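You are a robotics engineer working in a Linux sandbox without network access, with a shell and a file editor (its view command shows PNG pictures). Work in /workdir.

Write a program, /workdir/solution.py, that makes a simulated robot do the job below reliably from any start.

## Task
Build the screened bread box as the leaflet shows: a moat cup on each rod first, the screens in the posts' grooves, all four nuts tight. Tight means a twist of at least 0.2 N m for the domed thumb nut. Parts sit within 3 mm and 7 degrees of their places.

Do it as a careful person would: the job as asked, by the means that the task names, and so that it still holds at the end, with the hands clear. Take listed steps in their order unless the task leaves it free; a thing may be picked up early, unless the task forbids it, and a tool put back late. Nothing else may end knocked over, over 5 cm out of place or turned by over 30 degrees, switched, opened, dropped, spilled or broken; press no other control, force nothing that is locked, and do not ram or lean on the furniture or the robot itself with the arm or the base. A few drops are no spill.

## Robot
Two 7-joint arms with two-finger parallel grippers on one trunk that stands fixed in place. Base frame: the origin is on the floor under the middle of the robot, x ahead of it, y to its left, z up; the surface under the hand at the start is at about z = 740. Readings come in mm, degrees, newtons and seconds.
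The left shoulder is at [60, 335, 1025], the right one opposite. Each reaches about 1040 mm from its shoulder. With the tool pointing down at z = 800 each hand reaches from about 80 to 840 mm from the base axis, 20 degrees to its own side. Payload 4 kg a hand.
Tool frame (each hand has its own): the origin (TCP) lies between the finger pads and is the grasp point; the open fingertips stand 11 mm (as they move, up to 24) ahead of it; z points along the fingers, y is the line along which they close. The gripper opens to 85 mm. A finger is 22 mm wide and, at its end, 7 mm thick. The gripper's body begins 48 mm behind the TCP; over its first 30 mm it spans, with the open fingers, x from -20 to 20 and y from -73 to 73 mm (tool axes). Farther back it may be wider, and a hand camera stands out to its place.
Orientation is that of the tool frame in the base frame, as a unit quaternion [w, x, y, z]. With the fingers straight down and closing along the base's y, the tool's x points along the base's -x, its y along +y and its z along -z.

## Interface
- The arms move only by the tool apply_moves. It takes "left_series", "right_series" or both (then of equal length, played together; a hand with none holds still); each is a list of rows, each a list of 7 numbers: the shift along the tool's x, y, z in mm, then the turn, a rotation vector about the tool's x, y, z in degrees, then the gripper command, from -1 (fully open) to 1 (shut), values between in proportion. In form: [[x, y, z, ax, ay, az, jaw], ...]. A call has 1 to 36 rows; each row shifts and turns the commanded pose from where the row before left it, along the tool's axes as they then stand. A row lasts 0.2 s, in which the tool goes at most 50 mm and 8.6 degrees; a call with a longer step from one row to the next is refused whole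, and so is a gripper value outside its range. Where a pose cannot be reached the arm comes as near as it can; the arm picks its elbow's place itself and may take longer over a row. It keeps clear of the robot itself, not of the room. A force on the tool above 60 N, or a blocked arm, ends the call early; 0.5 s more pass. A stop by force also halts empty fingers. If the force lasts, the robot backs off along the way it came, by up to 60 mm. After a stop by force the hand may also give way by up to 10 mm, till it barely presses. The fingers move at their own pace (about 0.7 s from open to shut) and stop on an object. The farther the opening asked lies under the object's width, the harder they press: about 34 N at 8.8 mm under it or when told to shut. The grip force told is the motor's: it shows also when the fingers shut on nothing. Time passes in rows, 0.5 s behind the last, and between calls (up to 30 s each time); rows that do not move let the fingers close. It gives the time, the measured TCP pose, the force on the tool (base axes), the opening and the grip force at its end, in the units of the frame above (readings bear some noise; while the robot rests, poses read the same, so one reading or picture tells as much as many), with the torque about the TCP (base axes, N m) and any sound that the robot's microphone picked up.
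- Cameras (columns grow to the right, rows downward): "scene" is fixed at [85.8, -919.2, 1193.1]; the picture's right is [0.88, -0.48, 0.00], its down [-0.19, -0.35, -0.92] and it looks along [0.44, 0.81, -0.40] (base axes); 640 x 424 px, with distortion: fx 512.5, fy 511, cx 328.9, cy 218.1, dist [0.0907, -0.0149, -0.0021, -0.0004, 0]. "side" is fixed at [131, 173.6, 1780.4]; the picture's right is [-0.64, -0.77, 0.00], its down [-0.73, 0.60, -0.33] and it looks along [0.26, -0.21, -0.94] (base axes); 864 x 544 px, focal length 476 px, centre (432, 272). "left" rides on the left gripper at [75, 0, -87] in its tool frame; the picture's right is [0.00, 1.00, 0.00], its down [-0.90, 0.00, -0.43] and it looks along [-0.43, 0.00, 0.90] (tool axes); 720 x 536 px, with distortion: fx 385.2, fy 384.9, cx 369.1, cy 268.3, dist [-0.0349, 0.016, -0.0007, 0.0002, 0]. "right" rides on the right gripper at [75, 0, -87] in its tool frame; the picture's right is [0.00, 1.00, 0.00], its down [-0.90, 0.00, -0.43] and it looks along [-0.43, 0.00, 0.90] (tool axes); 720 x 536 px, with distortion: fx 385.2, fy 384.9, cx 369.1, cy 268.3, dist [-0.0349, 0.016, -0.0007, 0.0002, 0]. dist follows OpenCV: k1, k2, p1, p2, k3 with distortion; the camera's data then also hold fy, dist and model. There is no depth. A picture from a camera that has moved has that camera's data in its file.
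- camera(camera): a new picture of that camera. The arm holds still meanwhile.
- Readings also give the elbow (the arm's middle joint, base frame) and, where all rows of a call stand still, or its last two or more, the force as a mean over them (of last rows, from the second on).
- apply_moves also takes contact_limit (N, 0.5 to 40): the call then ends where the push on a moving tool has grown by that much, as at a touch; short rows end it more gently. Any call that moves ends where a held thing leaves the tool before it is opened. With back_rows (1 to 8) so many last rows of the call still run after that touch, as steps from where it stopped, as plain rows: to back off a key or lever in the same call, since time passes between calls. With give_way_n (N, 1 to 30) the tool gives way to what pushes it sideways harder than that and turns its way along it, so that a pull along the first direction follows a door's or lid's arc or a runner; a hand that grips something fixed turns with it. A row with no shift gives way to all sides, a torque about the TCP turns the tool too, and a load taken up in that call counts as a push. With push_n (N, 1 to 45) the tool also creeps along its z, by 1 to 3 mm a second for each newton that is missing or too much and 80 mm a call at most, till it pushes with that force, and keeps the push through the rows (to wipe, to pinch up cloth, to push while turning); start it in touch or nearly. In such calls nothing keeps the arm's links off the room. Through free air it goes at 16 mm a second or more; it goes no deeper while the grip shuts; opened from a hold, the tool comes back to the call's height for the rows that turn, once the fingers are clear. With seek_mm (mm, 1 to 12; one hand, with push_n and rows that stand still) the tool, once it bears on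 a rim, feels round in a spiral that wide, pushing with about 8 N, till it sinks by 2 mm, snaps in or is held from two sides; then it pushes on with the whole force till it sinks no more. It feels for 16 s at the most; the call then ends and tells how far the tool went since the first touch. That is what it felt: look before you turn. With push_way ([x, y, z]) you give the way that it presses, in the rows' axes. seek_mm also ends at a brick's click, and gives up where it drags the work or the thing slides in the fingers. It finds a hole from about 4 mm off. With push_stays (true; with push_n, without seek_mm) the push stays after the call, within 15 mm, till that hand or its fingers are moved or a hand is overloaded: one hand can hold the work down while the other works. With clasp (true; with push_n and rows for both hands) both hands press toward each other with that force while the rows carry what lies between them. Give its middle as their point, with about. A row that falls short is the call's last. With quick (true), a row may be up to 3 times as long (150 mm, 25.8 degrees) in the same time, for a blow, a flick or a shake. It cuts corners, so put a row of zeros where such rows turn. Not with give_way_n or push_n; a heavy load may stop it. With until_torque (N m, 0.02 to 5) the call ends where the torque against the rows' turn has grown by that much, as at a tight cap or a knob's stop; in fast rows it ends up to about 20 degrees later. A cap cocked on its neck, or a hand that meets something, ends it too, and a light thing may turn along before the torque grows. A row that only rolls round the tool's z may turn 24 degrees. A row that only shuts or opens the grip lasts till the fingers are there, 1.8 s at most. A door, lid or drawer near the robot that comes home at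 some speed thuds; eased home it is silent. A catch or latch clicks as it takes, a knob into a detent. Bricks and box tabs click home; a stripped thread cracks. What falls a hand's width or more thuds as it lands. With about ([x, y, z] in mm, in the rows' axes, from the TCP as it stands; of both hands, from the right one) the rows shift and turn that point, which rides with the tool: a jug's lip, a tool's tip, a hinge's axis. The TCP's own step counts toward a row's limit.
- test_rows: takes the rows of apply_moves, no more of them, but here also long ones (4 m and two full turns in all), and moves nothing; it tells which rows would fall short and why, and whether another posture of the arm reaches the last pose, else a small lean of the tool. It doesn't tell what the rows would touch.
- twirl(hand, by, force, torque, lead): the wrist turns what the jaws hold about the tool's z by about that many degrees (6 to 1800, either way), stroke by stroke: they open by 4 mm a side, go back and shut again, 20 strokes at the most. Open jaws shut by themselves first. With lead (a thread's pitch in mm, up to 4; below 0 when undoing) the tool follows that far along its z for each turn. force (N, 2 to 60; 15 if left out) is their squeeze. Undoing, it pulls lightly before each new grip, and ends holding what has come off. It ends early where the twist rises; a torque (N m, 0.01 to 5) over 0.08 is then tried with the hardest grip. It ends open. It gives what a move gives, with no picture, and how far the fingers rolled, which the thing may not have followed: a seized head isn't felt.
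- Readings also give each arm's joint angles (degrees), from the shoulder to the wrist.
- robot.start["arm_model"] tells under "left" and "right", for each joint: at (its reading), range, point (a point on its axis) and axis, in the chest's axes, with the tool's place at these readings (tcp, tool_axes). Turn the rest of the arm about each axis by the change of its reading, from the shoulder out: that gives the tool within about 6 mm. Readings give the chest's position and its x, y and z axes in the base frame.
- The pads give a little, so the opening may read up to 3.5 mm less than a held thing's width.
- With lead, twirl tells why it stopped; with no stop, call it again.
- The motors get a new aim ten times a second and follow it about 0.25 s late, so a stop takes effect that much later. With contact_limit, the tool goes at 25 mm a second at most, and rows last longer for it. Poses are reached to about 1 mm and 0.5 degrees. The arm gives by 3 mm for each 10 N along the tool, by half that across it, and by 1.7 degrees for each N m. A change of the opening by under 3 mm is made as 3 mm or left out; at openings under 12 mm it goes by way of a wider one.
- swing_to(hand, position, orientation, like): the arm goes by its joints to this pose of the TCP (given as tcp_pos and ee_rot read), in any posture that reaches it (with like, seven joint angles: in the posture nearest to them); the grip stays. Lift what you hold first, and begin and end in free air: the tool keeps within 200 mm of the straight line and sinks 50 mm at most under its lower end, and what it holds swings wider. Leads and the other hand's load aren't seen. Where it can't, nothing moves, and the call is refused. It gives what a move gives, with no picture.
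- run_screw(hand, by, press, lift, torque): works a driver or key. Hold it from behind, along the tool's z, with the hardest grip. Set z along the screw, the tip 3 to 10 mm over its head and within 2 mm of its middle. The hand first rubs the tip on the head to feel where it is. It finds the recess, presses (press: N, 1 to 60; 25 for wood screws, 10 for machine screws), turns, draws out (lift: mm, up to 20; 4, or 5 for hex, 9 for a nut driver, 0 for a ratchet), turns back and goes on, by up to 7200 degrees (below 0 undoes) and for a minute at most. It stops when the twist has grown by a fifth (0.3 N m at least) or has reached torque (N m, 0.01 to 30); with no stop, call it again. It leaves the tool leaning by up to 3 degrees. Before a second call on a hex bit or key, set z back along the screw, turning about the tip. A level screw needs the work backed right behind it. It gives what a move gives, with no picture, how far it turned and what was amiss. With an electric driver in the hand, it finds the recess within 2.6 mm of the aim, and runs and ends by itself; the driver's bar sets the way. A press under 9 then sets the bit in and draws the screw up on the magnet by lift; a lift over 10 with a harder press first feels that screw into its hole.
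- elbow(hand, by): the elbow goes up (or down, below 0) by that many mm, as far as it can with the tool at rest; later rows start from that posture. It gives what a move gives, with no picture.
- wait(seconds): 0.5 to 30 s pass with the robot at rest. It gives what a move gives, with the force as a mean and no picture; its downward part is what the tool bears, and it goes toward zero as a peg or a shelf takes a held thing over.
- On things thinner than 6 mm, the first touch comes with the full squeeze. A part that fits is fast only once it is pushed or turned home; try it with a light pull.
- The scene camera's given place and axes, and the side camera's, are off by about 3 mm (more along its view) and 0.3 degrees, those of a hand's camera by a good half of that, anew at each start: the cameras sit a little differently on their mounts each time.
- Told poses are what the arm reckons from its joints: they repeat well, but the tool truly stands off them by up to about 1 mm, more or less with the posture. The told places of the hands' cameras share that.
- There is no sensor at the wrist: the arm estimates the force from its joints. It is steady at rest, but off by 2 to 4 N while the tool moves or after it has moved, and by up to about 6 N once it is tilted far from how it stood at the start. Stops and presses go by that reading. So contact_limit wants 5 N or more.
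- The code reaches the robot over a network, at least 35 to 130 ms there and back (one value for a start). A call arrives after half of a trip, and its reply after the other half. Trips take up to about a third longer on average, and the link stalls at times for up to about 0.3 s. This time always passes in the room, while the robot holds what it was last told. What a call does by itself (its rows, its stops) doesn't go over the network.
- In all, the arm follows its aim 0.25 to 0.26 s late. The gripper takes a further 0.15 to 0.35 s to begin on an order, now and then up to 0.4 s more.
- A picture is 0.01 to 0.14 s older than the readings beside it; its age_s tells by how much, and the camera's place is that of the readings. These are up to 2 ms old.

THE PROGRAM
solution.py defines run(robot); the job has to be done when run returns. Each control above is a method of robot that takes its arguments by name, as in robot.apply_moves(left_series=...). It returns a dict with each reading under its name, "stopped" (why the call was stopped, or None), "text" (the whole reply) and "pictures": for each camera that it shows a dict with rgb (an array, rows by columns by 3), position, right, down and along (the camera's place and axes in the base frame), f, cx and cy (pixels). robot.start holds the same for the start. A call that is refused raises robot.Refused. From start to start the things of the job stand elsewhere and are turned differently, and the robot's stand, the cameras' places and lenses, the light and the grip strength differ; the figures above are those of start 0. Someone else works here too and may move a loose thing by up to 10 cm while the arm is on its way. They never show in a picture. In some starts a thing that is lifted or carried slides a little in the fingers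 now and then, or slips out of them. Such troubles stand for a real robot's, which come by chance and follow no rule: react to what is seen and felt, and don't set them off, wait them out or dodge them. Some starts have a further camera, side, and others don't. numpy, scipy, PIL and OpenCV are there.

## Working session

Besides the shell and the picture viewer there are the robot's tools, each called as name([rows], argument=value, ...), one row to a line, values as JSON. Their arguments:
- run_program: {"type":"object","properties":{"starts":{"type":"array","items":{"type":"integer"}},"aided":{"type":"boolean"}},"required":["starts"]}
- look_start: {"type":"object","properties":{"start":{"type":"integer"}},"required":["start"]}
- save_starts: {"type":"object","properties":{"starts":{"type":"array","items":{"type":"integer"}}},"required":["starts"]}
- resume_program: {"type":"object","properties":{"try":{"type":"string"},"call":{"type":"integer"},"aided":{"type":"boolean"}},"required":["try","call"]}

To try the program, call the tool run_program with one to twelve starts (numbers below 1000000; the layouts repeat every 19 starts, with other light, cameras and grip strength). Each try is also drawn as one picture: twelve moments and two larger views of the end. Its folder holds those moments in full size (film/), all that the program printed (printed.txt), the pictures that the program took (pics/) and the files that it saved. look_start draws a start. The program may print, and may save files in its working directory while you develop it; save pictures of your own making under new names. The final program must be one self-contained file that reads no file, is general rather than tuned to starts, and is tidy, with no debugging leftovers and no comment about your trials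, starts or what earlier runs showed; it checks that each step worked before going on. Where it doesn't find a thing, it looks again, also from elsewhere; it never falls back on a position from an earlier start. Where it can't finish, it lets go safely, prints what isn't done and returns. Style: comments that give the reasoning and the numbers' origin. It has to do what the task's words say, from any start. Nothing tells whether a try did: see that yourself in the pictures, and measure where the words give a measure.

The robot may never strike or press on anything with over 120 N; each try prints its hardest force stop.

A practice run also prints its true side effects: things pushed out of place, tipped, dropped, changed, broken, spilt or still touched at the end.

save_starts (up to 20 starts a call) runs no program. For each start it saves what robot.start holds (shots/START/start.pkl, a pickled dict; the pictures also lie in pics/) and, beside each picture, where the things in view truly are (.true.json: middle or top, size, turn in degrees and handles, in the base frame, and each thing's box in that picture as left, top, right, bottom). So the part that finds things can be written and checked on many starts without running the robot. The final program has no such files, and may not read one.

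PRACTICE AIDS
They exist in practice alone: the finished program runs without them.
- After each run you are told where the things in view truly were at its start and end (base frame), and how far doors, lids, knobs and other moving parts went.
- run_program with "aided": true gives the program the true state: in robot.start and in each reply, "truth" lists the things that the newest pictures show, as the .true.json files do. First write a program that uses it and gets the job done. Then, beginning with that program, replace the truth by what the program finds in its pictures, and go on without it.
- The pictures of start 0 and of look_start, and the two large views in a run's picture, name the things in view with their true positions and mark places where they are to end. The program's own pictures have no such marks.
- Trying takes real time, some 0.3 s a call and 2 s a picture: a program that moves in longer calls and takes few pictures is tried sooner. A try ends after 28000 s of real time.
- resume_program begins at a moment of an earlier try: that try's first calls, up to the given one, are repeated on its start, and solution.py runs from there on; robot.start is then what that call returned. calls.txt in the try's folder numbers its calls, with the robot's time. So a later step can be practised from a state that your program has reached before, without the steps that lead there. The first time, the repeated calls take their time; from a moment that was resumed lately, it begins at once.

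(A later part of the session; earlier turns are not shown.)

```bash
cd /workdir; sed -n 1,420p src/g_job.py
```

```text
# ------------------------------------------------------------------ the job

TABLE_BOX = box((190, 1000), (-1400, 700), (TABLE - 40, TABLE - 3))
# Camera places (x, y, z) and the tool's bearing and lean for a look over the left half of the
# table; those for the right half are their mirror images. Later looks are from a little aside.
SURVEY = [(340, 330, 1150, 0, -18), (360, 60, 1150, 0, -18), (450, 20, 1120, 80, 0),
          (560, 60, 1160, 170, -25), (560, 330, 1160, 180, -25), (500, 400, 1120, 260, 0)]
SURVEY_SHIFTS = (0, 0), (30, 60), (-20, -30)
WORK_AREA = (500, 0), (280, 600)         # its middle, and how far it reaches from there
LEVELS = {PLINTH: [PLINTH_TOP], FLOOR: [8], ROOF: [8, 14]}   # the heights of their flat tops
HOVER = 5                                # a part is lined up this far over where it may catch


def slips(part):
    """Poses in the hand that a search might not get to from where a part was last seen. A tall
    part may have slid far down, a board may sag, and a touch at its end tips a screen."""
    poses = [part.link.expected @ shift(z=-sink) for sink in np.arange(8, part.shape.height / 3, 8)]
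    if part.shape.flat:
        pads, axis = shift(z=12), X / 2 if part.shape in (FLOOR, ROOF) else Y
        poses += [pads @ turn(axis, angle) @ inv(pads) @ part.link.pose for angle in (-16, -8, 8, 16)]
    return poses


class Scene:
    """What is known of the things on the table, and the looking and getting about that it takes."""

    def __init__(self, robot):
        state = dict(robot.start)
        self.arms = left, right = [Arm(robot, name, state) for name in ('left', 'right')]
        left.other, right.other = right, left
        self.fixtures, self.plinth, self.things = {'table': [TABLE_BOX], 'robot': [TRUNK, NECK]}, None, []
        self.spots = None                # where there is table to set a part down on
        self.survey_shifts = itertools.cycle(SURVEY_SHIFTS)
        self.begun = False               # whether any part has been in a hand

    def built(self):
        return [self.plinth] + [thing for thing in self.things if thing.carrier is self.plinth]

    def doubtful(self):
        return [thing for thing in self.built()[1:] if thing.seat is None]

    def loose(self, shape=None):
        return [thing for thing in self.things
                if thing.carrier is None and thing is not self.plinth and shape in (None, thing.shape)]

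    def obstacles(self, *without):
        return np.concatenate([*self.fixtures.values(), solid(thing for thing in self.things if thing not in without)])

    # -------------------------------------------------------------- getting about

    def swing_room(self, arm, joints):
        return swing_room(arm, arm.joints, joints, np.concatenate([self.obstacles(), arm.other.boxes()]))

    def park(self, arm):
        if abs(arm.joints - HOME).max() < 8:
            return
        for _ in range(3):
            if self.swing_room(arm, HOME) > SWING_GAP:
                break
            arm.move(shift(-15, 20 * arm.side, 40) @ arm.aim)
        arm.swing(HOME)

    def park_both(self):
        for arm in sorted(self.arms, key=lambda arm: -self.swing_room(arm, HOME)):
            self.park(arm)

    def travel(self, arm, joints):
        """Takes one arm to a posture, and the other one out of its way."""
        if self.swing_room(arm.other, HOME) < SWING_GAP:
            self.park(arm)
        self.park(arm.other)
        if self.swing_room(arm, joints) < SWING_GAP:
            self.park(arm)
        arm.swing(joints)

    def draw_in(self):
        """Lifts both hands over whatever may be on the table, before any of it has been seen."""
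        for arm in self.arms:
            x, y, z = arm.aim[:3, 3]
            drawn = shift(min(480 - x, 0), arm.side * max(200 - arm.side * y, 0), max(1080 - z, 0))
            arm.move(raised(arm.aim, 1030), drawn @ arm.aim)

    # -------------------------------------------------------------- looking

    def look_around(self):
        shots, (dx, dy) = [], next(self.survey_shifts)
        for arm in self.arms:
            tools = [shift(x + dx, arm.side * (y + dy), z) @ downward(arm.side * yaw, lean) @ shift(*-CAMERA[:3, 3])
                     for x, y, z, yaw, lean in SURVEY]
            joints, _ = posture_for(arm, tools, self.obstacles())
            if joints is None:
                raise Trouble(f'the {arm.name} arm finds no way to look over the table')
            self.travel(arm, joints)
            for tool in tools:
                arm.move(tool)
                shots.append(arm.look())
        return shots

    def find_plinth(self, shots):
        """Once a board hides the plinth from above, that board shows where it has got to."""
        boards = [thing for thing in self.things if thing.seat is not None and thing.shape in (FLOOR, ROOF)]
        shape, foot = (boards[-1].shape, boards[-1].pose[2, 3]) if boards else (PLINTH, TABLE)
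        # It looks the same from both sides. Its front is the side toward the robot, or the right.
        front = yaw_of(self.plinth.pose) if self.plinth else -135
        guesses = [upright((*found.pose[:2, 3], TABLE), front + wrap(yaw_of(found.pose) - front, 180))
                   for found in choose(candidates(shape, foot, shots, [], *WORK_AREA, 14), 1)]
        if guesses and not self.plinth:
            self.plinth = Thing(PLINTH, guesses.pop(), sliding(PLINTH, 5, 2))
        elif self.plinth:
            relocate(self.plinth.link, self.built(), shots, [], sliding(PLINTH, 5, 2), guesses)
            settle(self.plinth, 5)
        if not self.plinth or evidence(sightings(self.built(), shots, [], 3)) < 0:
            raise Trouble('the plinth is not to be seen')

    def find_doubtful(self, shots):
        """A part that was left to the plinth in some trouble is on its seat, stuck over it, or gone."""
        for part in self.doubtful():
            link, rises = part.link, np.arange(8, TABLE + ROD_TIP + 8 - part.pose[2, 3], 8)
            relocate(link, [part], shots, self.things, link.spread, [shift(z=rise) @ link.pose for rise in rises])
            beside_rod = part.shape.round and np.linalg.norm((link.pose - link.expected)[:2, 3]) > 4
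            link.expected = link.pose
            note('doubtful', self, shots, part, match=round(agreement(sightings([part], shots, self.things, 3)), 2))
            if beside_rod or agreement(sightings([part], shots, self.things, 3)) < 1.5 * part.shape.chance:
                self.things.remove(part)

    def note_fixtures(self, shots):
        """The stands, the risers under the boards and the rack of the screens, as first seen."""
        self.fixtures.setdefault('stands', stands(shots, self.plinth))
        for board in self.loose(FLOOR) + self.loose(ROOF):
            self.fixtures.setdefault(board.shape.name, placed(at_height(board.pose, TABLE), [box(66, 60, (0, 20))]))
        screens = [screen for screen in self.loose(LONG_SCREEN) + self.loose(SHORT_SCREEN) if not screen.fallen]
        if len(screens) == 4:
            x, y, _ = np.mean([screen.pose[:3, 3] for screen in screens], 0)
            rack = upright((x, y, TABLE), yaw_of(screens[0].pose))
            self.fixtures.setdefault('rack', placed(rack, [box(57, 71, (0, 45))]))

    def dropped(self, step, shots):
        """Candidates for a part that lies any way up, on the table, on the plinth or on a board."""
        if step.shape.flat:
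            return fallen_screens(step.shape, shots, self.things) if step in SCREENS else []
        places = [(TABLE, *WORK_AREA)] + [(support.pose[2, 3] + level, support.pose[:2, 3], 120)
                                          for support in self.things for level in LEVELS.get(support.shape, ())]
        # The rack and the risers have bars of the same wood as a post.
        bars = [self.fixtures[name] for name in ('rack', FLOOR.name, ROOF.name) if name in self.fixtures]
        ways = [(shape, 5, []) for shape in step.shape.kin] + [(FALLEN_POST, 14, bars)] * (step is POSTS)
        return [candidate for (foot, *area), (shape, *options) in itertools.product(places, ways)
                for candidate in candidates(shape, foot, shots, self.things, *area, *options)]

    def find_parts(self, step, shots, before):
        """Parts stand as they were laid out till the work begins. Later, those count first that are
        where they were before or match well, and the rest may have fallen. The box's own long edges
        match a screen too well for that."""
        def plain(each):
            stayed = any(other.shape is step.shape and not other.fallen
                         and np.linalg.norm((other.pose - each.thing.pose)[:3, 3]) < 6 for other in before)
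            return not self.begun or stayed or each.match > 1.5 * step.shape.chance and step not in SCREENS

        missing = len(step.seats) - sum(thing.shape.whole is step.shape for thing in self.things)
        if missing:
            ranked = candidates(step.shape, step.foot, shots, self.things, *WORK_AREA, 2 * missing + 12)
            found = choose(filter(plain, ranked), missing)
            if len(found) < missing:
                found = choose(ranked + self.dropped(step, shots), missing, found)
            self.things += found

    def survey(self):
        """Finds the plinth and the parts that are not fitted. Returns whether all were found."""
        shots = self.look_around()
        self.find_plinth(shots)
        before, self.things = self.loose(), self.built()
        self.find_doubtful(shots)
        # The big things come first: they tell how the cameras sit, and they hide small ones.
        for step in BOARDS:
            self.find_parts(step, shots, before)
        fit(self.things, shots, blurs=(4, 2.5, 1.5, 1))
        for step in *SCREENS, POSTS, CUPS, NUTS:
            self.find_parts(step, shots, before)
        fit(self.things, shots, blurs=(1.5, 1))
        for thing in self.loose():
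            tell_apart(thing, shots, self.things)
        for thing in [self.plinth] + self.loose():
            settle(thing, 0.5)
        for arm in self.arms:        # a dozen pictures have told six times better how the camera sits
            arm.mount = Link(arm.mount.pose, MOUNT_SPREAD / 6)
        self.note_fixtures(shots)
        self.spots = table_spots(shots, self.plinth)
        note('survey', self, shots)
        return len(self.things) == 1 + sum(len(step.seats) for step in LEAFLET)

    def check_loose(self, part, arm):
        """Measures a part on the table from close by; it and its neighbours have to be where they were."""
        shots = [arm.look()]
        if part.shape is POST or part.shape.whole.round:
            tell_apart(part, shots, self.things)
        else:
            search(part.link, [part], shots, self.things, sliding(part.shape, 2, 3))
        settle(part, 2)
        seen = fit(self.things, shots)
        note('close', self, shots, part, near=[(s.thing.shape.name[:4], s.count, round(agreement([s]), 2)) for s in seen])
        # In a blurred picture, dull brass on the table has hardly any edges. Its colour still shows.
        if evidence(seen, part) < 0 and not (part.shape.whole is NUT and shots[0].share_in_colour(part) > 0.7):
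            self.things.remove(part)
            raise Trouble(f'the {part.shape.name} is not where it was')
        for each in seen:        # right before the lens, even half a mm would spoil the match
            if each.count > 80 and each.pixels_per_mm < 4 and agreement([each]) < each.thing.shape.chance / 2:
                raise Trouble(f'a {each.thing.shape.name} is no longer where it was')

    def follow_box(self, shots):
        """The plinth is loose, and anything may have moved it. A search from far off can end with
        only one end of the box in place, so it is repeated till it stays where it is."""
        for enough in 0.45, 0.65, 0.65, 0.65:
            last = self.plinth.pose
            relocate(self.plinth.link, self.built(), shots, self.things, sliding(PLINTH, 2.5, 1.2), enough=enough)
            settle(self.plinth, 1.5)
            if np.linalg.norm(difference(self.plinth.pose, last)) < 4:
                break
        for shot in shots:
            search(shot.links[0], self.built(), [shot], self.things, TOOL_SPREAD)

    def measure(self, part, eyes, with_box=True, earlier=()):
        """Measures a held or fitted part against what is built so far, with the cameras of the
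        arms in eyes and any earlier shots. Returns whether it was seen."""
        if part.carrier in self.arms and not part.carrier.holds:
            raise Trouble(f'the {part.shape.name} has slipped out of the fingers')
        shots, built = [*earlier, *(arm.look() for arm in eyes)], self.built() if with_box else []
        for thing in built:
            if thing.seat is not None and thing is not part:
                thing.reseat()
        if with_box:
            self.follow_box(shots)
        guesses = slips(part) if part.carrier in self.arms else []
        relocate(part.link, [part], shots, self.things, part.link.spread, guesses)
        if part.shape is POST and part.carrier is self.plinth and part.seat is None:
            tell_apart(part, shots, self.things)
            part.link.expected = part.link.pose
        seen = fit(list(dict.fromkeys([part, *built])), shots, self.things, (2, 1.2, 0.8))
        settle(self.plinth, 0.5)
        note('measure', self, shots, part, match=[(s.count, round(agreement([s]), 2)) for s in seen if s.thing is part],
             built=[round(agreement([s for s in seen if s.thing is not part and s.shot is shot]), 2) for shot in shots])
        if with_box and evidence([each for each in seen if each.thing is not part]) < 0:
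            raise Trouble('the plinth is not where it was')
        # A hand sees the flat part that it holds edge on, which fits many a wrong pose. So a view
        # that shows much of such a part has to bear it out by itself.
        broad = [each for each in seen if each.thing is part and each.count > 150 and part.shape.flat]
        return evidence(seen, part) > 0 and all(agreement([each]) > 1.2 * part.shape.chance for each in broad)


class Insertion:
    """Gets the part that a hand holds over the plinth down onto its seat, and lets it go."""

    def __init__(self, job, step, leg):
        self.job, self.step, self.arm, self.grip, self.part = job, step, leg.arm, leg.grip, leg.origin.part
        self.seat, self.eyes = step.seats[leg.goal.seat] @ leg.goal.spin, [leg.arm]

    def target(self, height):
        """Where the part belongs while it is height over its seat."""
        pose = self.job.plinth.pose @ self.seat
        if self.step in SCREENS:
            # Posts have play on their rods, so the grooves are taken as they were measured.
            grooves = [moved(post.pose, np.array(groove)) for post in self.job.seated[POSTS].values()
                       for groove in ((8, 0, 105), (0, 8, 105))]
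            a, b = (min(grooves, key=lambda groove: np.linalg.norm(groove - moved(pose, np.array([end, 0, 105]))))
                    for end in np.array([-1, 1]) * self.part.shape.patch[1])
            pose = frame((a + b) / 2 - 105 * Z, b - a, Z)
        if self.part.shape.round:
            pose = frame(pose[:3, 3], self.part.pose[:3, 0], Z)
        return shift(z=height) @ pose

    @property
    def height(self):
        return self.part.pose[2, 3] - self.target(0)[2, 3]

    def aim_at(self, height, change=np.eye(4)):
        return self.arm.aim_for(self.target(height) @ change @ inv(self.part.link.pose))

    def measure(self):
        if not self.job.measure(self.part, self.eyes):
            raise Trouble(f'the {self.part.shape.name} is not to be seen in the hand')

    def watch(self, tried):
        """Brings the free hand's camera to where it sees the part go in, and not along a line of
        sight that was tried before."""
        job, arm, part, seat = self.job, self.arm, self.part, self.target(0)
        poses = along([arm.aim] + [pose for pose, _ in placing(self.grip, seat, self.step.short)], 40, 20)
        trace, _ = arm.chain.follow(arm.joints[None], poses)
        obstacles = np.concatenate([job.obstacles(), *placed(poses, hand_boxes(40)), *arm.chain.links(trace[:, 0])])
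        hover, edges = self.target(self.step.entry + HOVER), part.shape.edges[::7, 0]
        screening = np.concatenate([solid(job.built()[1:]), arm.boxes(), placed(seat @ self.grip.hold, hand_boxes(20))])
        points = np.concatenate([moved(hover, edges), moved(seat, edges)])
        if self.step in BOARDS:              # a board hides the plinth from above
            points = np.concatenate([moved(hover @ shift(z=part.shape.height), edges),
                                     moved(job.plinth.pose, PLINTH.edges[::9, 0])])
            screening = np.concatenate([screening, placed(hover, part.shape.boxes)])
        # The working hand's camera tells little along its own sight, and it sees a screen edge on.
        blind = [seat[:3, 0]] * 2 if self.step in SCREENS else [unit((part.pose - arm.aim @ CAMERA)[:3, 3])]
        job.park(arm.other)
        joints = viewpoint(arm.other, points, np.array(blind + tried), self.step.elevations, screening, obstacles)
        self.eyes = [arm]
        note('view', found=joints is not None)
        if joints is not None:
            arm.other.swing(joints)
            self.eyes.append(arm.other)
            tried.append(unit(points.mean(0) - (arm.other.aim @ CAMERA)[:3, 3]))

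    @property
    def miss(self):
        """The farthest that any of the part's edges lies off its place, sideways."""
        points = self.part.shape.edges[:, 0]
        return np.linalg.norm((moved(self.part.pose, points) - moved(self.target(0), points))[:, :2], axis=1).max()

    def hover(self, height):
        arm, goal = self.arm, self.aim_at(height + HOVER)
        arm.go(raised(arm.aim, goal[2, 3] + 3), shift(z=3) @ goal, goal, mm=5, degrees=2, contact_limit=15)
        self.measure()
        note('line', miss=difference(self.part.pose, self.target(height + HOVER)).round(2), offset=round(self.miss, 2))

    def line_up(self):
        """Returns whether the part has come to hover over its seat. A screen passes the rods by
        only 4 mm, so one that is nearly that far off is first set right over their tips."""
        for _ in range(3):
            if self.step in SCREENS and self.miss > 3:
                self.hover(ROD_TIP - POST_SEAT)
            self.hover(self.step.entry)
            if self.miss < 1.1:
                break
        return self.miss < 3

    def wiggle(self):
        """Rubs a big part round on whatever has caught it, by about the play that it has to find.
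        The robot's own seeking pushes so hard that the part would tip in the fingers."""
        middle, start = self.part.pose, self.arm.aim
        poses = [middle @ upright(min(0.5 + k / 18, 1.4) * turn(Z, 50 * k)[:3, 0], 0.45 * np.sin(k / 2.5))
                 @ inv(middle) @ start for k in range(30)]
        self.arm.move(*poses, start)

    def enter(self):
        """Feels the part onto its rods or into its grooves, and returns whether it went. A rod is
        thinner for its last 12 mm, and the holes have about 0.8 mm of play where it widens."""
        arm, past = self.arm, max(self.step.entry - 18, self.step.short - 1)
        self.measure()
        for attempt in range(4):
            if not self.line_up():
                continue
            # A steady error in the measurement would spoil all tries alike, so later ones go round it.
            goal = shift(*0.8 * (attempt > 0) * turn(Z, 120 * attempt)[:3, 0]) @ self.aim_at(past)
            arm.touch(at_height(goal, arm.aim[2, 3] - 3), goal)
            self.measure()
            note('down', height=round(self.height, 1), force=arm.state[arm.name + '_force'])
            if self.height > past + 3:
                if self.step in BOARDS + SCREENS:
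                    self.wiggle()
                    arm.move(goal, mm=2.5, contact_limit=5)
                else:
                    arm.feel()
                self.measure()
                note('down', felt=round(self.height, 1))
            if self.height < past + 3:
                return True
        arm.go(raised(arm.aim, self.aim_at(self.step.entry + 20)[2, 3]), mm=6)
        return False

    def slide(self):
        """Lowers the part, now that rods or grooves guide it."""
        arm, short = self.arm, self.step.short
        for attempt in range(6):
            if self.miss > (10 if self.step in SCREENS else 5):      # pushing on would drag the box along
                raise Trouble(f'the {self.part.shape.name} is beside its rod or groove')
            if self.height < short + 1.3:
                break
            change = np.eye(4)
            if self.step is POSTS:
                # The floor board's rim passes 0.5 mm from the post's two outer faces, so its foot
                # is swung inward by 2 mm as it goes by there; later tries vary that.
                inward = turn(Z, 45 + 30 * (0, 1, -1)[attempt % 3])[:3, 0]
                change = shift(*inward * (2 + attempt / 5)) @ turn(np.cross(inward, Z), 0.9)
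            if self.height > short + 20:
                arm.move(self.aim_at(short + 15), mm=4, contact_limit=12)
            arm.move(self.aim_at(short + 8, change), self.aim_at(short - 1, change),
                     mm=2.5, degrees=0.5, contact_limit=8 + attempt)
            self.measure()
            note('down', slid=round(self.height, 1), force=arm.state[arm.name + '_force'])
        if self.height > short + 1.3:
            raise Trouble(f'the {self.part.shape.name} catches {self.height:.0f} mm over its seat')
        if self.step is POSTS:        # back out toward the rim, which leaves the screens the most room
            arm.move(self.aim_at(0.5, shift(-0.3, -0.3)))

    def leave_to_plinth(self):
        """From now on the part counts as lying on the plinth, and is looked for at its seat."""
        pose = self.target(self.step.short * (self.step is NUTS))
        self.part.carrier, self.part.link = self.job.plinth, Link(inv(self.job.plinth.pose) @ pose, spread_of(2, 2))

    def let_go(self):
        arm, seat = self.arm, shift(z=self.step.short * (self.step is NUTS)) @ self.job.plinth.pose @ self.seat
        slipped = shift(*(arm.link.pose - seat @ self.grip.hold)[:2, 3])
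        route = [(arm.aim_for(slipped @ pose), opening) for pose, opening in leaving(self.grip, seat)]
        arm.grip(route[0][1])
        self.leave_to_plinth()
        arm.follow(route[1:-1], 12)
        arm.go(route[-1][0])

    def run(self):
        tried = []
        try:
            while True:
                self.watch(tried)
                if self.enter():
                    break
                if len(tried) == 3 or len(self.eyes) == 1:
                    raise Trouble(f'the {self.part.shape.name} does not go in')
            self.slide()
        except Trouble:
            if not self.arm.holds and self.height < self.step.entry + HOVER + 3:
                self.leave_to_plinth()       # it may well have slid down to its seat
            raise
        self.let_go()
        if not (self.job.measure(self.part, self.eyes) and self.job.confirm(self.step, self.part)):
            raise Trouble(f'the {self.part.shape.name} does not sit right')
```

```bash
cd /workdir; sed -n 420,816p src/g_job.py
```

```text
class Job(Scene):
    def __init__(self, robot):
        super().__init__(robot)
        self.seated = {step: {} for step in LEAFLET}     # step: {number of the seat: part}
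        self.squared = []                                # posts found square with all screens in
        self.tight = set()                               # numbers of seats
        self.leg = None                                  # the one under way
        self.doubts = collections.Counter()
        self.laid_at = []                                # where parts have been set aside
        self.feet = []                                   # where posts had their feet as they left a hand

    # -------------------------------------------------------------- handling

    def hold(self, leg):
        """From now on the part rides with the hand. The pads fix it across their faces, but it may
        slide and turn between them."""
        part, spread = leg.origin.part, spread_of((3, 0.7, 3), (1.5, 3, 1.5), leg.grip.hold)
        self.leg, self.begun = leg, True
        part.carrier, part.link = leg.arm, Link(inv(leg.grip.hold), spread)

    def take(self, leg, step=None):
        """Returns whether the part is in the hand; it is not if the close look upsets the plan."""
        self.leg, arm, grip, part = leg, leg.arm, leg.grip, leg.origin.part
        shape = part.shape
        note('way', what=part.shape.name, arm=arm.name, at=part.pose[:3, 3].round(), seat=leg.goal.seat, to=leg.goal.pose[:3, 3].round(), worth=round(leg.worth))
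        self.travel(arm, leg.joints)
        pose, opening = taking(grip, leg.origin.pose)[1]
        arm.go(pose, opening=opening)
        if part.carrier is None:
            self.check_loose(part, arm)
        elif not self.measure(part, [arm]):
            self.things.remove(part)
            raise Trouble(f'the {part.shape.name} is not on the plinth')
        origin = leg.origin._replace(pose=part.pose @ leg.origin.spin)
        route = taking(grip, origin.pose)
        if part.carrier and self.confirm(step, part) or room(route, self.obstacles(part)) < 1 \
                or part.shape is not shape or abs(wrap(yaw_of(origin.pose) - yaw_of(leg.origin.pose))) > 25:
            arm.go(raised(arm.aim, HIGH))
            return False
        route = [(arm.aim_for(pose), opening) for pose, opening in route[1:]]
        shut = [opening for _, opening in route].index(SHUT)
        arm.follow(route[:shut], 10)
        if grip.presses:         # 3 mm beyond the touch make about 9 N
            arm.touch(arm.aim @ shift(z=arm.aim[2, 3] - TABLE - fingertip(grip.opening)), mm=1)
            arm.move(arm.aim @ shift(z=3))
        arm.grasp(part, leg.grip.width)
        self.hold(leg._replace(origin=origin if part.carrier is None else origin._replace(route=None)))
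        arm.follow(route[shut + 1:-1], 10)
        arm.go(shift(z=min(45, route[-1][0][2, 3] - arm.aim[2, 3])) @ arm.aim, mm=12)
        arm.go(route[-1][0], mm=25)
        return True

    def carry(self, leg):
        """Carries a part toward its goal, the higher the lower it is seen to hang in the fingers."""
        arm, part = leg.arm, leg.origin.part
        if not self.measure(part, [arm], with_box=False):
            raise Trouble(f'the {part.shape.name} is not to be seen in the hand')
        sunk = shift(z=max((arm.link.pose @ part.link.expected - part.pose)[2, 3], 0))
        note('sunk', mm=round(sunk[2, 3], 1))
        end = leg.goal.route(leg.grip, leg.goal.pose)[0][0]
        arm.go(*carrying(sunk @ arm.aim, sunk @ end, leg.long_way), mm=30)

    def take_over(self, leg):
        arm, giver, part = leg.arm, leg.arm.other, leg.origin.part
        note('way', what='over', arm=arm.name, worth=round(leg.worth))
        arm.swing(leg.joints)
        arm.grip(36)
        from_above = arm.look()
        arm.go(receiving(leg.grip, leg.origin.pose)[1][0])
        if not self.measure(part, self.arms, with_box=False, earlier=[from_above]):
            raise Trouble(f'the {part.shape.name} is not to be seen in the hand')
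        route = receiving(leg.grip, part.pose @ leg.origin.spin)
        arm.follow([(arm.aim_for(pose), opening) for pose, opening in route[1:]], 8)
        arm.grasp(part, leg.grip.width)
        giver.grip(36)
        self.hold(leg)
        giver.follow([(giver.aim @ shift(z=-60), 36)], 10)
        self.park(giver)

    def put_down(self, leg, aside):
        """Lowers a part till it meets the table, lets go, and looks whether it rests as meant."""
        arm, part = leg.arm, leg.origin.part
        if not self.measure(part, [arm], with_box=False):
            raise Trouble(f'the {part.shape.name} is not to be seen in the hand')
        slipped = leg.goal.pose @ inv(part.link.pose) @ inv(leg.goal.pose @ leg.grip.hold)
        route = [(slipped @ pose, opening) for pose, opening in leaving(leg.grip, leg.goal.pose)]
        arm.go(shift(z=35) @ route[0][0], mm=20)
        arm.touch(shift(z=-1.5) @ route[0][0])
        if arm.aim[2, 3] > route[0][0][2, 3] + 7:
            raise Trouble(f'the {part.shape.name} meets something over the table')
        arm.grip(route[0][1])
        self.note_foot(part)
        self.laid_at.append(leg.goal.pose[:2, 3])
        part.shape, part.carrier = aside.shape, None
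        part.link = Link(leg.goal.pose @ inv(aside.rest), sliding(part.shape, 2, 5))
        arm.follow(route[1:-1], 12)
        self.check_loose(part, arm)
        arm.go(raised(arm.aim, HIGH))

    def put_back(self, leg):
        """Takes a part that is still in the hand back the way it came, and lets go of it there.
        Where there is no such way, it is lowered onto what is under it."""
        arm, route = leg.arm, taking(leg.grip, leg.origin.pose)
        if leg.origin.route is not taking:
            arm.move(at_height(arm.aim, HIGH - 100), mm=4, contact_limit=5)
            return
        arm.move(raised(arm.aim, route[-1][0][2, 3]), mm=6, contact_limit=20)
        self.park(arm.other)
        back = carrying(route[-1][0], leg.goal.route(leg.grip, leg.goal.pose)[0][0], leg.long_way)
        arm.go(*back[nearest(back, arm.aim)::-1], mm=30)
        for pose, opening in route[-2::-1]:
            arm.move(pose, opening=opening, mm=6, degrees=2, contact_limit=6)

    def free_hands(self):
        """Gets both hands empty, out of the work and parked, however things stand."""
        leg, self.leg = self.leg, None
        for part in [thing for thing in self.things if thing.carrier in self.arms]:
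            self.things.remove(part)
            self.note_foot(part)
            if leg.arm.holds:
                self.put_back(leg)
        for arm in self.arms:
            if arm.aim[2, 3] < HIGH - 1 or arm.opening == SHUT:
                arm.grip(min(arm.width + 12, FULL_OPENING))
                arm.move(arm.aim @ shift(z=-45), mm=8, contact_limit=15)
                arm.move(raised(arm.aim, HIGH + 20), mm=15)
        self.park_both()

    # -------------------------------------------------------------- the steps

    def confirm(self, step, part):
        """Notes a part as seated if it was measured within the task's 3 mm and 7 degrees of a
        free seat. A nut is only stuck on its rod so far."""
        for number, seat in enumerate(step.seats):
            pose = inv(seat) @ part.link.pose
            turned = 0 if part.shape.round else abs(wrap(yaw_of(pose), part.shape.period))
            miss = pose[:3, 3] - Z * step.short * (step is NUTS)
            if number not in self.seated[step] and np.linalg.norm(miss) < 3 and np.hypot(turned, tilt_of(pose)) < 7:
                note('seated', miss=miss.round(1), turned=round(turned, 1), tilt=round(tilt_of(pose), 1))
                self.seated[step][number] = part
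                spins = [seat @ spin for spin in part.shape.spins]
                part.seat = part.link.pose if step is NUTS else spins[nearest(spins, part.link.pose)]
                part.reseat()
                return True
        return False

    def note_foot(self, part):
        if part.shape.whole is POST:
            self.feet.append(moved(part.pose, 52.5 * X * (part.shape is FALLEN_POST))[:2])

    def foot_ahead(self, pose):
        """Whether a fallen post in this pose has its foot toward +x. Its ends look alike, but a
        post that topples keeps its foot nearer than its top to where that came down."""
        ways = [foot - pose[:2, 3] for foot in self.feet]
        return not ways or min(ways, key=np.linalg.norm) @ pose[:2, 0] > 0

    def origins(self, parts, obstacles):
        return [End(taking, part.pose @ spin, obstacles(part), spin, part) for part in parts for spin in part.spins
                if part.shape is not FALLEN_POST or self.foot_ahead(part.pose @ spin)]

    def way_to_seat(self, step, parts, obstacles):
        around = obstacles(*parts) if len(parts) == 1 else obstacles()
        route = functools.partial(placing, short=step.short)
        goals = [End(route, self.plinth.pose @ seat @ spin, around, spin, seat=number)
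                 for number, seat in enumerate(step.seats) if number not in self.seated[step]
                 for spin in step.shape.spins]
        return plan_way(self.arms, step, self.origins(parts, obstacles), goals, self.doubts)

    def way_aside(self, parts, obstacles):
        """A leg that takes one of the parts to an open spot, and how it will rest there, or None."""
        around, spots = obstacles(), [shift(*spot) for spot in self.spots]
        costs = abs(self.spots[:, 1]) / 100 - clearance(placed(spots, [box(15, 15, (0, 100))]), around[1:], 100) / 10
        for place in self.laid_at:       # a part must not go to and fro between spots that lead nowhere
            costs += 10 * (np.linalg.norm(self.spots[:, :2] - place, axis=1) < 70)
        chosen = []
        for k in np.argsort(costs):      # the six most open ones that are well apart
            if len(chosen) < 6 and all(np.linalg.norm(self.spots[k] - self.spots[other]) > 70 for other in chosen):
                chosen.append(k)
        for aside in SET_ASIDE.get(parts[0].shape, []):
            goals = [End(placing, spots[k] @ turn(Z, yaw) @ aside.rest, around, cost=costs[k] - costs.min())
                     for k in chosen for yaw in range(0, 360, 45)]
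            goals = [goal for goal in goals if clearance(placed([goal.pose], parts[0].shape.boxes), around[1:])[0] > 10]
            leg = plan_leg(self.arms, aside.grips, self.origins(parts, obstacles), goals, self.doubts)
            if leg:
                return leg, aside
        return None

    def set_aside(self, parts):
        """Returns whether there was a way to set one of the parts aside."""
        way = self.way_aside(parts, self.obstacles)
        if way and self.take(way[0]):
            self.carry(way[0])
            self.put_down(*way)
        return way is not None

    def clear_nuts(self):
        """Fetches the nuts that the finished box would put out of reach."""
        gone = [thing for thing in self.loose() if thing.shape is not NUT]
        walls = placed(self.plinth.pose, [box(105, 85, (FLOOR_SEAT, NUT_SEAT))])
        for nut in self.loose(NUT):
            if not self.way_to_seat(NUTS, [nut], lambda *parts: np.concatenate([self.obstacles(*gone, *parts), walls])):
                self.set_aside([nut])

    def make_way(self, step, parts):
        """Sets aside one of some parts that no hand can bring to its seat, or else a neighbour
        that is in the way."""
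        if self.set_aside(parts):
            return
        near = [thing for thing in self.loose() if thing not in parts and thing.shape in SET_ASIDE]
        near.sort(key=lambda thing: np.linalg.norm(thing.pose[:3, 3] - parts[0].pose[:3, 3]) - thing.shape.height)

        def cleared(*without):
            return self.obstacles(*without, *near[:3])

        helps = self.way_aside(parts, cleared) \
            or parts[0].shape is step.shape and self.way_to_seat(step, parts, cleared)
        if not (helps and any(self.set_aside([thing]) for thing in near[:3])):
            self.things = [thing for thing in self.things if thing not in parts]     # they may be false finds
            raise Trouble(f'there is no way for a {parts[0].shape.name} to its seat')

    def fit_part(self, step):
        """A part that is on the plinth but not known to sit right comes first, a fallen one last."""
        doubtful = self.doubtful()
        if doubtful and self.confirm(step, doubtful[0]):
            return
        if doubtful and step is ROOFS:
            return self.rub_down(doubtful[0])
        if step in SCREENS and not doubtful:
            for post in self.seated[POSTS].values():
                if abs(post.turned) > 3.5:
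                    self.square(post)
        loose = [thing for thing in self.loose() if thing.shape.whole is step.shape]
        parts = doubtful or [part for part in loose if not part.fallen] or loose[:1]
        if not parts:
            raise Trouble(f'no {step.shape.name} is to be seen')
        legs = parts[0].shape is step.shape and self.way_to_seat(step, parts, self.obstacles)
        if not legs:
            self.make_way(step, parts)
        elif self.take(legs[0], step):
            self.carry(legs[0])
            for leg in legs[1:]:
                self.take_over(leg)
                self.carry(leg)
            Insertion(self, step, legs[-1]).run()

    def rub_down(self, roof):
        """A roof that is let go a mm aside hangs where the rods widen, with no room for a finger
        under it. So the fingertips press on it and feel round, and drag it along till it sinks."""
        plan = plan_strokes(self.arms, roof.pose, PRESSING, [np.eye(4)], [STROKE_ROW],
                            self.obstacles(roof), self.doubts)
        if not plan:
            raise Trouble('no hand finds room to press the roof down')
        arm, joints, grip, _, _ = plan
        note('way', what='rub', arm=arm.name, grip=PRESSING.index(grip))
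        self.doubts[arm, grip] += 1          # any further try presses elsewhere
        self.travel(arm, joints)
        above, touching = (roof.pose @ pose for pose, _ in grip.take[:2])
        arm.go(shift(z=15) @ touching, opening=SHUT, mm=15)
        arm.move(shift(z=-3) @ touching, mm=3, contact_limit=6)
        arm.feel()
        arm.go(shift(z=25) @ arm.aim, mm=10)
        arm.grip(FULL_OPENING)
        low = arm.look()
        arm.go(raised(above, HIGH + 50))
        roof.link = Link(roof.link.pose, spread_of((1, 1, 5), (2, 2, 0.5)))
        if self.measure(roof, [arm], earlier=[low]):
            self.confirm(ROOFS, roof)

    def square(self, post):
        """A screen that goes in only half a mm aside turns its post by 4 degrees, and the task
        allows 7. So this looks at a seated post from close by, and turns it back."""
        plan = plan_strokes(self.arms, self.plinth.pose @ post.seat, CORNER_GRIPS, [turn(Z, STROKE_ROW)],
                            [2 * STROKE_ROW], self.obstacles(post), self.doubts)
        if not plan:
            return
        arm, joints, grip, _, _ = plan
        note('way', what='square', arm=arm.name, at=post.pose[:3, 3].round(), grip=CORNER_GRIPS.index(grip), turned=round(post.turned, 1))
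        self.travel(arm, joints)
        for tries_left in 3, 2, 1, 0:
            arm.go(post.pose @ grip.take[0][0], opening=grip.opening, mm=15)
            post.reseat()
            post.link.spread = spread_of(0.3, (0.2, 0.2, 4))
            if not self.measure(post, [arm]):
                raise Trouble('a post is not to be seen on its rod')
            note('turned', by=round(post.turned, 1))
            if abs(post.turned) < 2 or not tries_left:
                break
            start, end = (arm.aim_for(post.pose @ turn(Z, angle) @ grip.hold) for angle in (0, -post.turned))
            arm.follow([(start, grip.opening)], 10)
            arm.grasp(post, grip.width)
            arm.move(end, degrees=2)
            arm.grip(grip.opening)
            post.link.pose = post.seat
        arm.go(raised(arm.aim, HIGH))

    def screw_down(self, arm, nut, poses):
        """Turns the nut between the fingers stroke by stroke, with the hardest grip. The arm's
        reading of the twist is off by up to 0.25 N m now and then, so one stop says little and
        it takes four in a row. Weak fingers slip on a tight nut without any stop."""
        turns = stops = 0
        while stops < 4 and turns < NUTS.short / PITCH + 3:
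            arm.grasp(nut, NUTS.grips[0].width)
            stopped = arm.move(*poses[1:], until_torque=1.5 * TIGHT)
            stops, reached = (stops + 1) * bool(stopped), nearest(poses, arm.aim)
            turns += reached * STROKE_ROW / 360
            arm.grip(36)
            note('stroke', turns=round(turns, 1), stops=stops, w=arm.width)
            arm.go(*poses[reached::-1])

    def tighten(self, number):
        """A stroke turns the nut's star by whole points, so that the pads always meet it alike.
        It keeps the height of a nut 2 mm over its seat; the pads are long enough for all others."""
        nut, seat = self.seated[NUTS][number], NUTS.seats[number]

        def level():
            return upright((*nut.pose[:2, 3], TABLE + NUT_SEAT + 2), yaw_of(nut.pose))

        plan = plan_strokes(self.arms, level(), NUTS.grips, NUT.spins, (108, 72), self.obstacles(nut), self.doubts)
        if not plan:
            raise Trouble('no hand finds room to turn a nut')
        arm, joints, grip, spin, sweep = plan
        note('way', what='strokes', arm=arm.name, seat=number, grip=NUTS.grips.index(grip), sweep=sweep)

        def stroke():
            return [arm.aim_for(pose) for pose in stroking(level() @ spin, grip, sweep)]

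        self.travel(arm, joints)
        arm.go(shift(z=45) @ stroke()[0], opening=grip.opening)
        nut.link = Link(nut.link.pose, spread_of(0.7, (1, 1, 5)))
        if not self.measure(nut, [arm]):
            raise Trouble('a nut is not to be seen on its rod')
        poses = stroke()
        arm.follow([(poses[0], grip.opening)], 10)
        # From now on the nut is looked for at any turn, and at any height on its thread.
        nut.link = Link(shift(z=1.5) @ seat, spread_of((0.5, 0.5, 2.5), (0.5, 0.5, 10)))
        self.screw_down(arm, nut, poses)
        # The views from the two ends of a stroke together tell its height.
        arm.go(*poses[1:])
        first = arm.look()
        arm.go(*poses[-2::-1])
        seen = self.measure(nut, [arm], earlier=[first])
        arm.go(raised(arm.aim, HIGH))
        nut.seat, gap = nut.link.pose, (nut.link.pose - seat)[2, 3]
        note('nut', gap=round(gap, 2), seen=seen)
        if not seen or gap > 2.5:
            raise Trouble('a nut is not down on the roof')
        self.tight.add(number)

    def build(self):
        """Goes on from wherever the work stands."""
        for step in LEAFLET:
            if step is FLOORS and not self.seated[FLOORS]:
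                self.clear_nuts()
            while step is ROOFS and len(self.squared) < 4:
                post = self.seated[POSTS][len(self.squared)]
                self.square(post)
                if abs(post.turned) > 6:
                    raise Trouble(f'a post is turned by {post.turned:.0f} degrees')
                self.squared.append(post)
            # Besides one round for each part there are some for a new plan or for setting one aside.
            for _ in range(4 * len(step.seats)):
                if len(self.seated[step]) < len(step.seats):
                    self.fit_part(step)
            if len(self.seated[step]) < len(step.seats):
                raise Trouble(f'the {step.shape.name} step makes no headway')
        for number in 0, 2, 1, 3:        # crosswise, which keeps the roof level
            if number not in self.tight:
                self.tighten(number)

    def undone(self):
        missing = {f'{step.shape.name} to fit': len(step.seats) - len(self.seated[step]) for step in LEAFLET}
        missing['nut to tighten'] = len(NUTS.seats) - len(self.tight)
        return ', '.join(f'{count} x {what}' for what, count in missing.items() if count)


def run(robot):
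    """After any trouble, a new round frees the hands, looks at everything afresh and goes on.
    It gives up after nine rounds that bring the work no further, or after forty in all."""
    job, rounds = Job(robot), collections.Counter()
    job.draw_in()
    for tries_left in range(45, 0, -1):      # the last five are only for freeing the hands
        try:
            job.free_hands()
            rounds[job.undone()] += 1
            if not job.undone() or rounds[job.undone()] > 9 or tries_left <= 5:
                break
            if not job.survey():
                job.survey()
            job.build()
        except (Trouble, robot.Refused) as trouble:
            print(f'Trouble: {trouble}.')
            note('trouble', what=str(trouble)[:100])
            if job.leg:
                job.doubts[job.leg.arm, job.leg.grip] += 1
    print(f'Not done: {job.undone()}.' if job.undone() else 'The bread box is built.')
```

```bash
cd /workdir; cat src/f_plan.py
```

```text
# ------------------------------------------------------------------ planning

SWING_GAP = 12       # the least room for a swing, whose path is known only roughly


def raised(pose, z):
    return at_height(pose, max(pose[2, 3], z))


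def along(poses, mm, degrees):
    return [poses[0]] + [pose for a, b in zip(poses, poses[1:]) for pose in steps(a, b, mm, degrees)]


# A route is a list of (tool pose, opening). These are the routes for a grip and a pose of its part.

def taking(grip, pose):
    route = [(pose @ tool, opening) for tool, opening in grip.take]
    return [(raised(route[0][0], HIGH), route[0][1]), *route, (raised(pose, OVER_RODS) @ grip.hold, SHUT)]


def leaving(grip, pose):
    route = [(pose @ tool, opening) for tool, opening in grip.leave]
    return [*route, (raised(route[-1][0], HIGH), route[-1][1])]


def placing(grip, pose, short=0.0):
    return [(over @ grip.hold, grip.width) for over in (raised(pose, OVER_RODS), shift(z=short) @ pose)] \
        + leaving(grip, pose)


def giving(grip, pose):
    return [(pose @ grip.hold, 36), (pose @ grip.hold @ shift(z=-60), 36)]


def receiving(grip, pose):
    """It begins with a look from above, since a hand at the board's level sees only its edge."""
    at, back = giving(grip, pose)
    return [(shift(z=70) @ back[0], 36), back, at]


def carrying(start, end, long_way):
    """Poses from start to end at the height of the higher one, turning the short way round or the long."""
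    first, last = raised(start, end[2, 3]), raised(end, start[2, 3])
    change = difference(last, first)
    if long_way:
        change[3:] -= 360 * unit(change[3:])
    return [start] + [nudged(first, change * k / 6) for k in range(7)] + [end]


def room(route, obstacles):
    """The least gap of the hand along a route. The fingers have to work close to things, so 5 mm
    are added to theirs, and the table (the first obstacle) counts only if they would touch it."""
    least = np.inf
    for (a, _), (b, opening) in zip(route, route[1:]):
        boxes = placed(along([a, b], 20, 15), hand_boxes(opening))
        least = min(least, clearance(boxes[:, :4], obstacles[1:], 20).min() + 5,
                    clearance(boxes[:, :4], obstacles[:1], 20).min() * 10,
                    clearance(boxes[:, 4:], obstacles, 20).min())
    return least


def strain(arm, poses):
    """A quick guess at how awkward poses are: by how far the wrist, 310 mm behind the TCP, is out
    of its easy range from the shoulder or over on the other arm's side, and by how far the hand
    points back at the shoulder."""
    poses = np.array(poses)
    wrist = poses[:, :3, 3] - 310 * poses[:, :3, 2]
    reach, across = wrist - arm.chain.points[1], np.maximum(30 - arm.side * wrist[:, 1], 0)
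    distance = np.linalg.norm(reach, axis=1)
    backward = -(unit(reach) * poses[:, :3, 2]).sum(1)
    return (np.maximum(abs(distance - 540) - 130, 0) / 6 + across / 25 + np.maximum(backward - 0.3, 0) * 30).max()


def swing_room(arm, start, end, obstacles):
    joints = np.linspace(start, end, int(abs(end - start).max() / 2) + 2)
    hand = placed(arm.chain.forward(joints)[0], hand_boxes(arm.opening))
    return min(clearance(hand, obstacles).min(), clearance(arm.chain.links(joints), obstacles).min())


def posture_for(arm, poses, obstacles):
    """The posture at the first pose, open to a swing from home, from which the arm gets through
    all the poses best, and the degrees that it then has to spare."""
    joints = arm.chain.postures(poses[0])
    if len(joints):
        trace, ease = arm.chain.follow(joints, along(poses, 40, 8))
        for k in np.argsort(-np.minimum(ease, 30) + abs(joints - arm.joints).max(1) / 40)[:5]:
            if ease[k] > 0 and clearance(arm.chain.links(trace[::2, k]), obstacles).min() > 10 \
                    and swing_room(arm, HOME, joints[k], obstacles) > SWING_GAP:
                return joints[k], ease[k]
    return None, -np.inf


# A part's way has one leg, or several where it is handed over. An end of a leg has the hand's
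# route, the part's pose, and the obstacles. spin is the share of that pose which only tells
# apart turns that look alike.
End = collections.namedtuple('End', 'route pose obstacles spin part seat cost', defaults=(np.eye(4), None, None, 0))
Leg = collections.namedtuple('Leg', 'arm grip origin goal long_way joints worth')


def plan_leg(arms, grips, origins, goals, doubts):
    """The best leg from one of the origins to one of the goals, or None. doubts counts the
    troubles that each arm has had with each grip."""
    def options(grip, ends):
        for end in ends:
            route = end.route(grip, end.pose)
            poses = [pose for pose, _ in route]
            costs = {arm: strain(arm, poses) for arm in arms}
            gap = room(route, end.obstacles) if min(costs.values()) < 25 else 0
            if gap > 2:
                yield end, poses, {arm: cost + end.cost + 10 - min(gap, 15) / 1.5 for arm, cost in costs.items()}

    ranked = []
    for grip in grips:
        takes = list(options(grip, origins))
        places = takes and list(options(grip, goals))
        for (origin, take, take_cost), (goal, place, place_cost) in itertools.product(takes, places):
            angle = np.degrees(np.arccos(np.clip((np.sum(take[-1][:3, :3] * place[0][:3, :3]) - 1) / 2, -1, 1)))
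            for arm, long_way in itertools.product(arms, {False, angle > 110 and tilt_of(goal.pose) < 1}):
                cost = grip.cost + 5 * doubts[arm, grip] + take_cost[arm] + place_cost[arm]
                cost += abs(360 * long_way - angle) / 40
                ranked.append((cost, (arm, grip, origin, goal, long_way), take, place))
    ranked.sort(key=lambda entry: entry[0])

    known = {}

    def reachable(arm, poses):
        if (arm, id(poses)) not in known:
            joints = arm.chain.postures(poses[0])
            known[arm, id(poses)] = clearance(placed(poses, BODY), arm.other.parked).min() > 0 \
                and len(joints) and arm.chain.follow(joints, along(poses, 40, 8))[1].max() > 3
        return known[arm, id(poses)]

    best, tries = None, collections.Counter()
    for cost, choice, take, place in ranked:
        arm, grip, origin, goal, long_way = choice
        keys = (arm, id(take)), (arm, id(place))
        if best and 5 - cost < best.worth or tries.total() > 400:
            break
        # Few tries with each take and each place leave time for quite other ways.
        if max(tries[key] for key in keys) >= 3 or not (reachable(arm, take) and reachable(arm, place)):
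            continue
        tries.update(keys)
        carry, load = carrying(take[-1], place[0], long_way), origin.part.shape.boxes
        gaps = clearance(placed(along(carry, 30, 10) @ inv(grip.hold), load), goal.obstacles)
        if room([(pose, grip.width) for pose in carry], goal.obstacles) < 8 or gaps.min() < min(8, *gaps[[0, -1]]) - 1:
            continue
        around = np.concatenate([origin.obstacles, placed(origin.pose, load), arm.other.parked])
        joints, ease = posture_for(arm, take + carry + place, around)
        worth = min(ease, 15) / 3 - cost
        if ease > 3 and (best is None or worth > best.worth):
            best = Leg(*choice, joints, worth)
    return best


def stations(step):
    """Poses in which a part is handed over, above all else; each list has those that look alike.
    A board lies far enough out for the two wrists, which are nearer to the shoulders when the
    hands meet at a right angle than when they face each other. A screen may also slope, with its
    face toward the one hand and its top toward the other."""
    level = [upright((760 if yaw % 90 else 600, 0, 1140), yaw) for yaw in range(0, step.shape.period, 45)]
    if step in BOARDS:
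        return [[pose @ spin for spin in step.shape.spins] for pose in level]
    return [[pose @ turn(Z, yaw) @ inv(WINDOW) @ turn(Z, 180) for yaw in (0, 180)] for pose in level] + [
        [upright((560, 0, 1030), yaw) @ turn(X, tilt)] for yaw in (0, 40, -40, 180, 140, -140) for tilt in (45, 70)]


def after_giving(leg):
    """The origins for the other hand, which takes the part over at the end of a leg."""
    arm, grip, part = leg.arm, leg.grip, leg.origin.part
    take, hold = [pose for pose, _ in leg.origin.route(grip, leg.origin.pose)], leg.goal.pose @ grip.hold
    trace, _ = arm.chain.follow(leg.joints[None], along(take + carrying(take[-1], hold, leg.long_way), 40, 8))
    obstacles = np.concatenate([leg.goal.obstacles, placed(hold, hand_boxes(36)), arm.chain.links(trace[-1])[0]])
    return [End(receiving, leg.goal.pose @ spin, obstacles, spin, part) for spin in part.spins]


def plan_way(arms, step, origins, goals, doubts):
    """The fewest legs that bring a part to a seat, or None. A level hand cannot turn a board by
    a quarter, and the grip that lifts a fallen screen is seldom one for putting it in. So these
    may pass from hand to hand, once or twice."""
    meetings = [[End(giving, pose, goals[0].obstacles) for pose in poses]
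                for poses in stations(step) if step in BOARDS or origins[0].part.fallen]
    fronts = [([], [arm], origins) for arm in arms] if meetings else [([], arms, origins)]
    for handovers in range(3):
        ways = [legs + [plan_leg(hands, step.grips, ends, goals, doubts)] for legs, hands, ends in fronts]
        ways = [legs for legs in ways if legs[-1]]
        if ways or handovers == 2:
            return max(ways, key=lambda legs: sum(leg.worth for leg in legs), default=None)
        grips = step.grips if handovers else FALLEN_GRIPS.get(step, step.grips)
        onward = [(legs, plan_leg(hands, grips, ends, meeting, doubts))
                  for legs, hands, ends in fronts for meeting in meetings]
        fronts = [(legs + [leg], [leg.arm.other], after_giving(leg)) for legs, leg in onward if leg]


STROKE_ROW = 7.2     # degrees; a row may turn by 8.6


def stroking(pose, grip, sweep):
    """The hand's poses in one stroke that turns a part clockwise."""
    return [pose @ turn(Z, -angle) @ grip.hold for angle in np.arange(0, sweep + 1, STROKE_ROW)]


def plan_strokes(arms, pose, grips, spins, sweeps, obstacles, doubts):
    """The arm and its posture, and the grip, spin and sweep for turning a seated part, or None."""
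    ranked = []
    for grip, spin, sweep in itertools.product(grips, spins, sweeps):
        poses = stroking(pose @ spin, grip, sweep)
        poses = [raised(poses[0], HIGH + 10), *poses[:-1:5], *poses[::-5]]
        gap = room([(pose, grip.opening) for pose in poses], obstacles)
        ranked += [(grip.cost * 2 + 5 * doubts[arm, grip] + strain(arm, poses) - min(gap, 15) / 1.5 - sweep / 12,
                    poses, arm, (grip, spin, sweep)) for arm in arms if gap > 3]
    found = []
    for cost, poses, arm, stroke in sorted(ranked, key=lambda entry: entry[0])[:80]:
        joints, ease = posture_for(arm, poses, np.concatenate([obstacles, arm.other.parked]))
        if ease > 4 and clearance(placed(poses, BODY), arm.other.parked).min() > 0:
            found.append((min(ease, 20) / 2 - cost, (arm, joints, *stroke)))
        if len(found) == 8:
            break
    return max(found, key=lambda entry: entry[0])[1] if found else None


def viewpoint(helper, points, blind, elevations, screening, obstacles):
    """A posture from which the helper's camera sees the points well, and sees them across the
    directions blind, along which other views tell little."""
    middle, ranked = points.mean(0), []
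    size = np.linalg.norm(points - middle, axis=1).max()
    for bearing, elevation, extra in itertools.product(range(0, 360, 15), elevations, (0, 70)):
        # The camera looks 25.5 degrees off the tool. The points go 10 degrees off the picture's
        # middle, away from the fingers.
        tool = downward(bearing, 90 - elevation - 15.5)
        sight = turn(Z, bearing)[:3, :3] @ (np.cos(np.radians(elevation)), 0, -np.sin(np.radians(elevation)))
        eye = middle - sight * (190 + size + extra)
        tool = shift(*eye) @ tool @ shift(*-CAMERA[:3, 3])
        cost = strain(helper, [tool])
        if cost < 16 and clearance(placed([tool], hand_boxes(FULL_OPENING)), obstacles)[0] > 30:
            shown = 1 - hidden(eye, points, screening).mean()
            ranked.append((shown * np.prod(1 - (blind @ sight) ** 2) - extra / 500 - cost / 50, tool))
    for _, tool in sorted(ranked, key=lambda entry: -entry[0])[:25]:
        joints, _ = posture_for(helper, [tool], obstacles)
        if joints is not None:
            return joints
    return None
```

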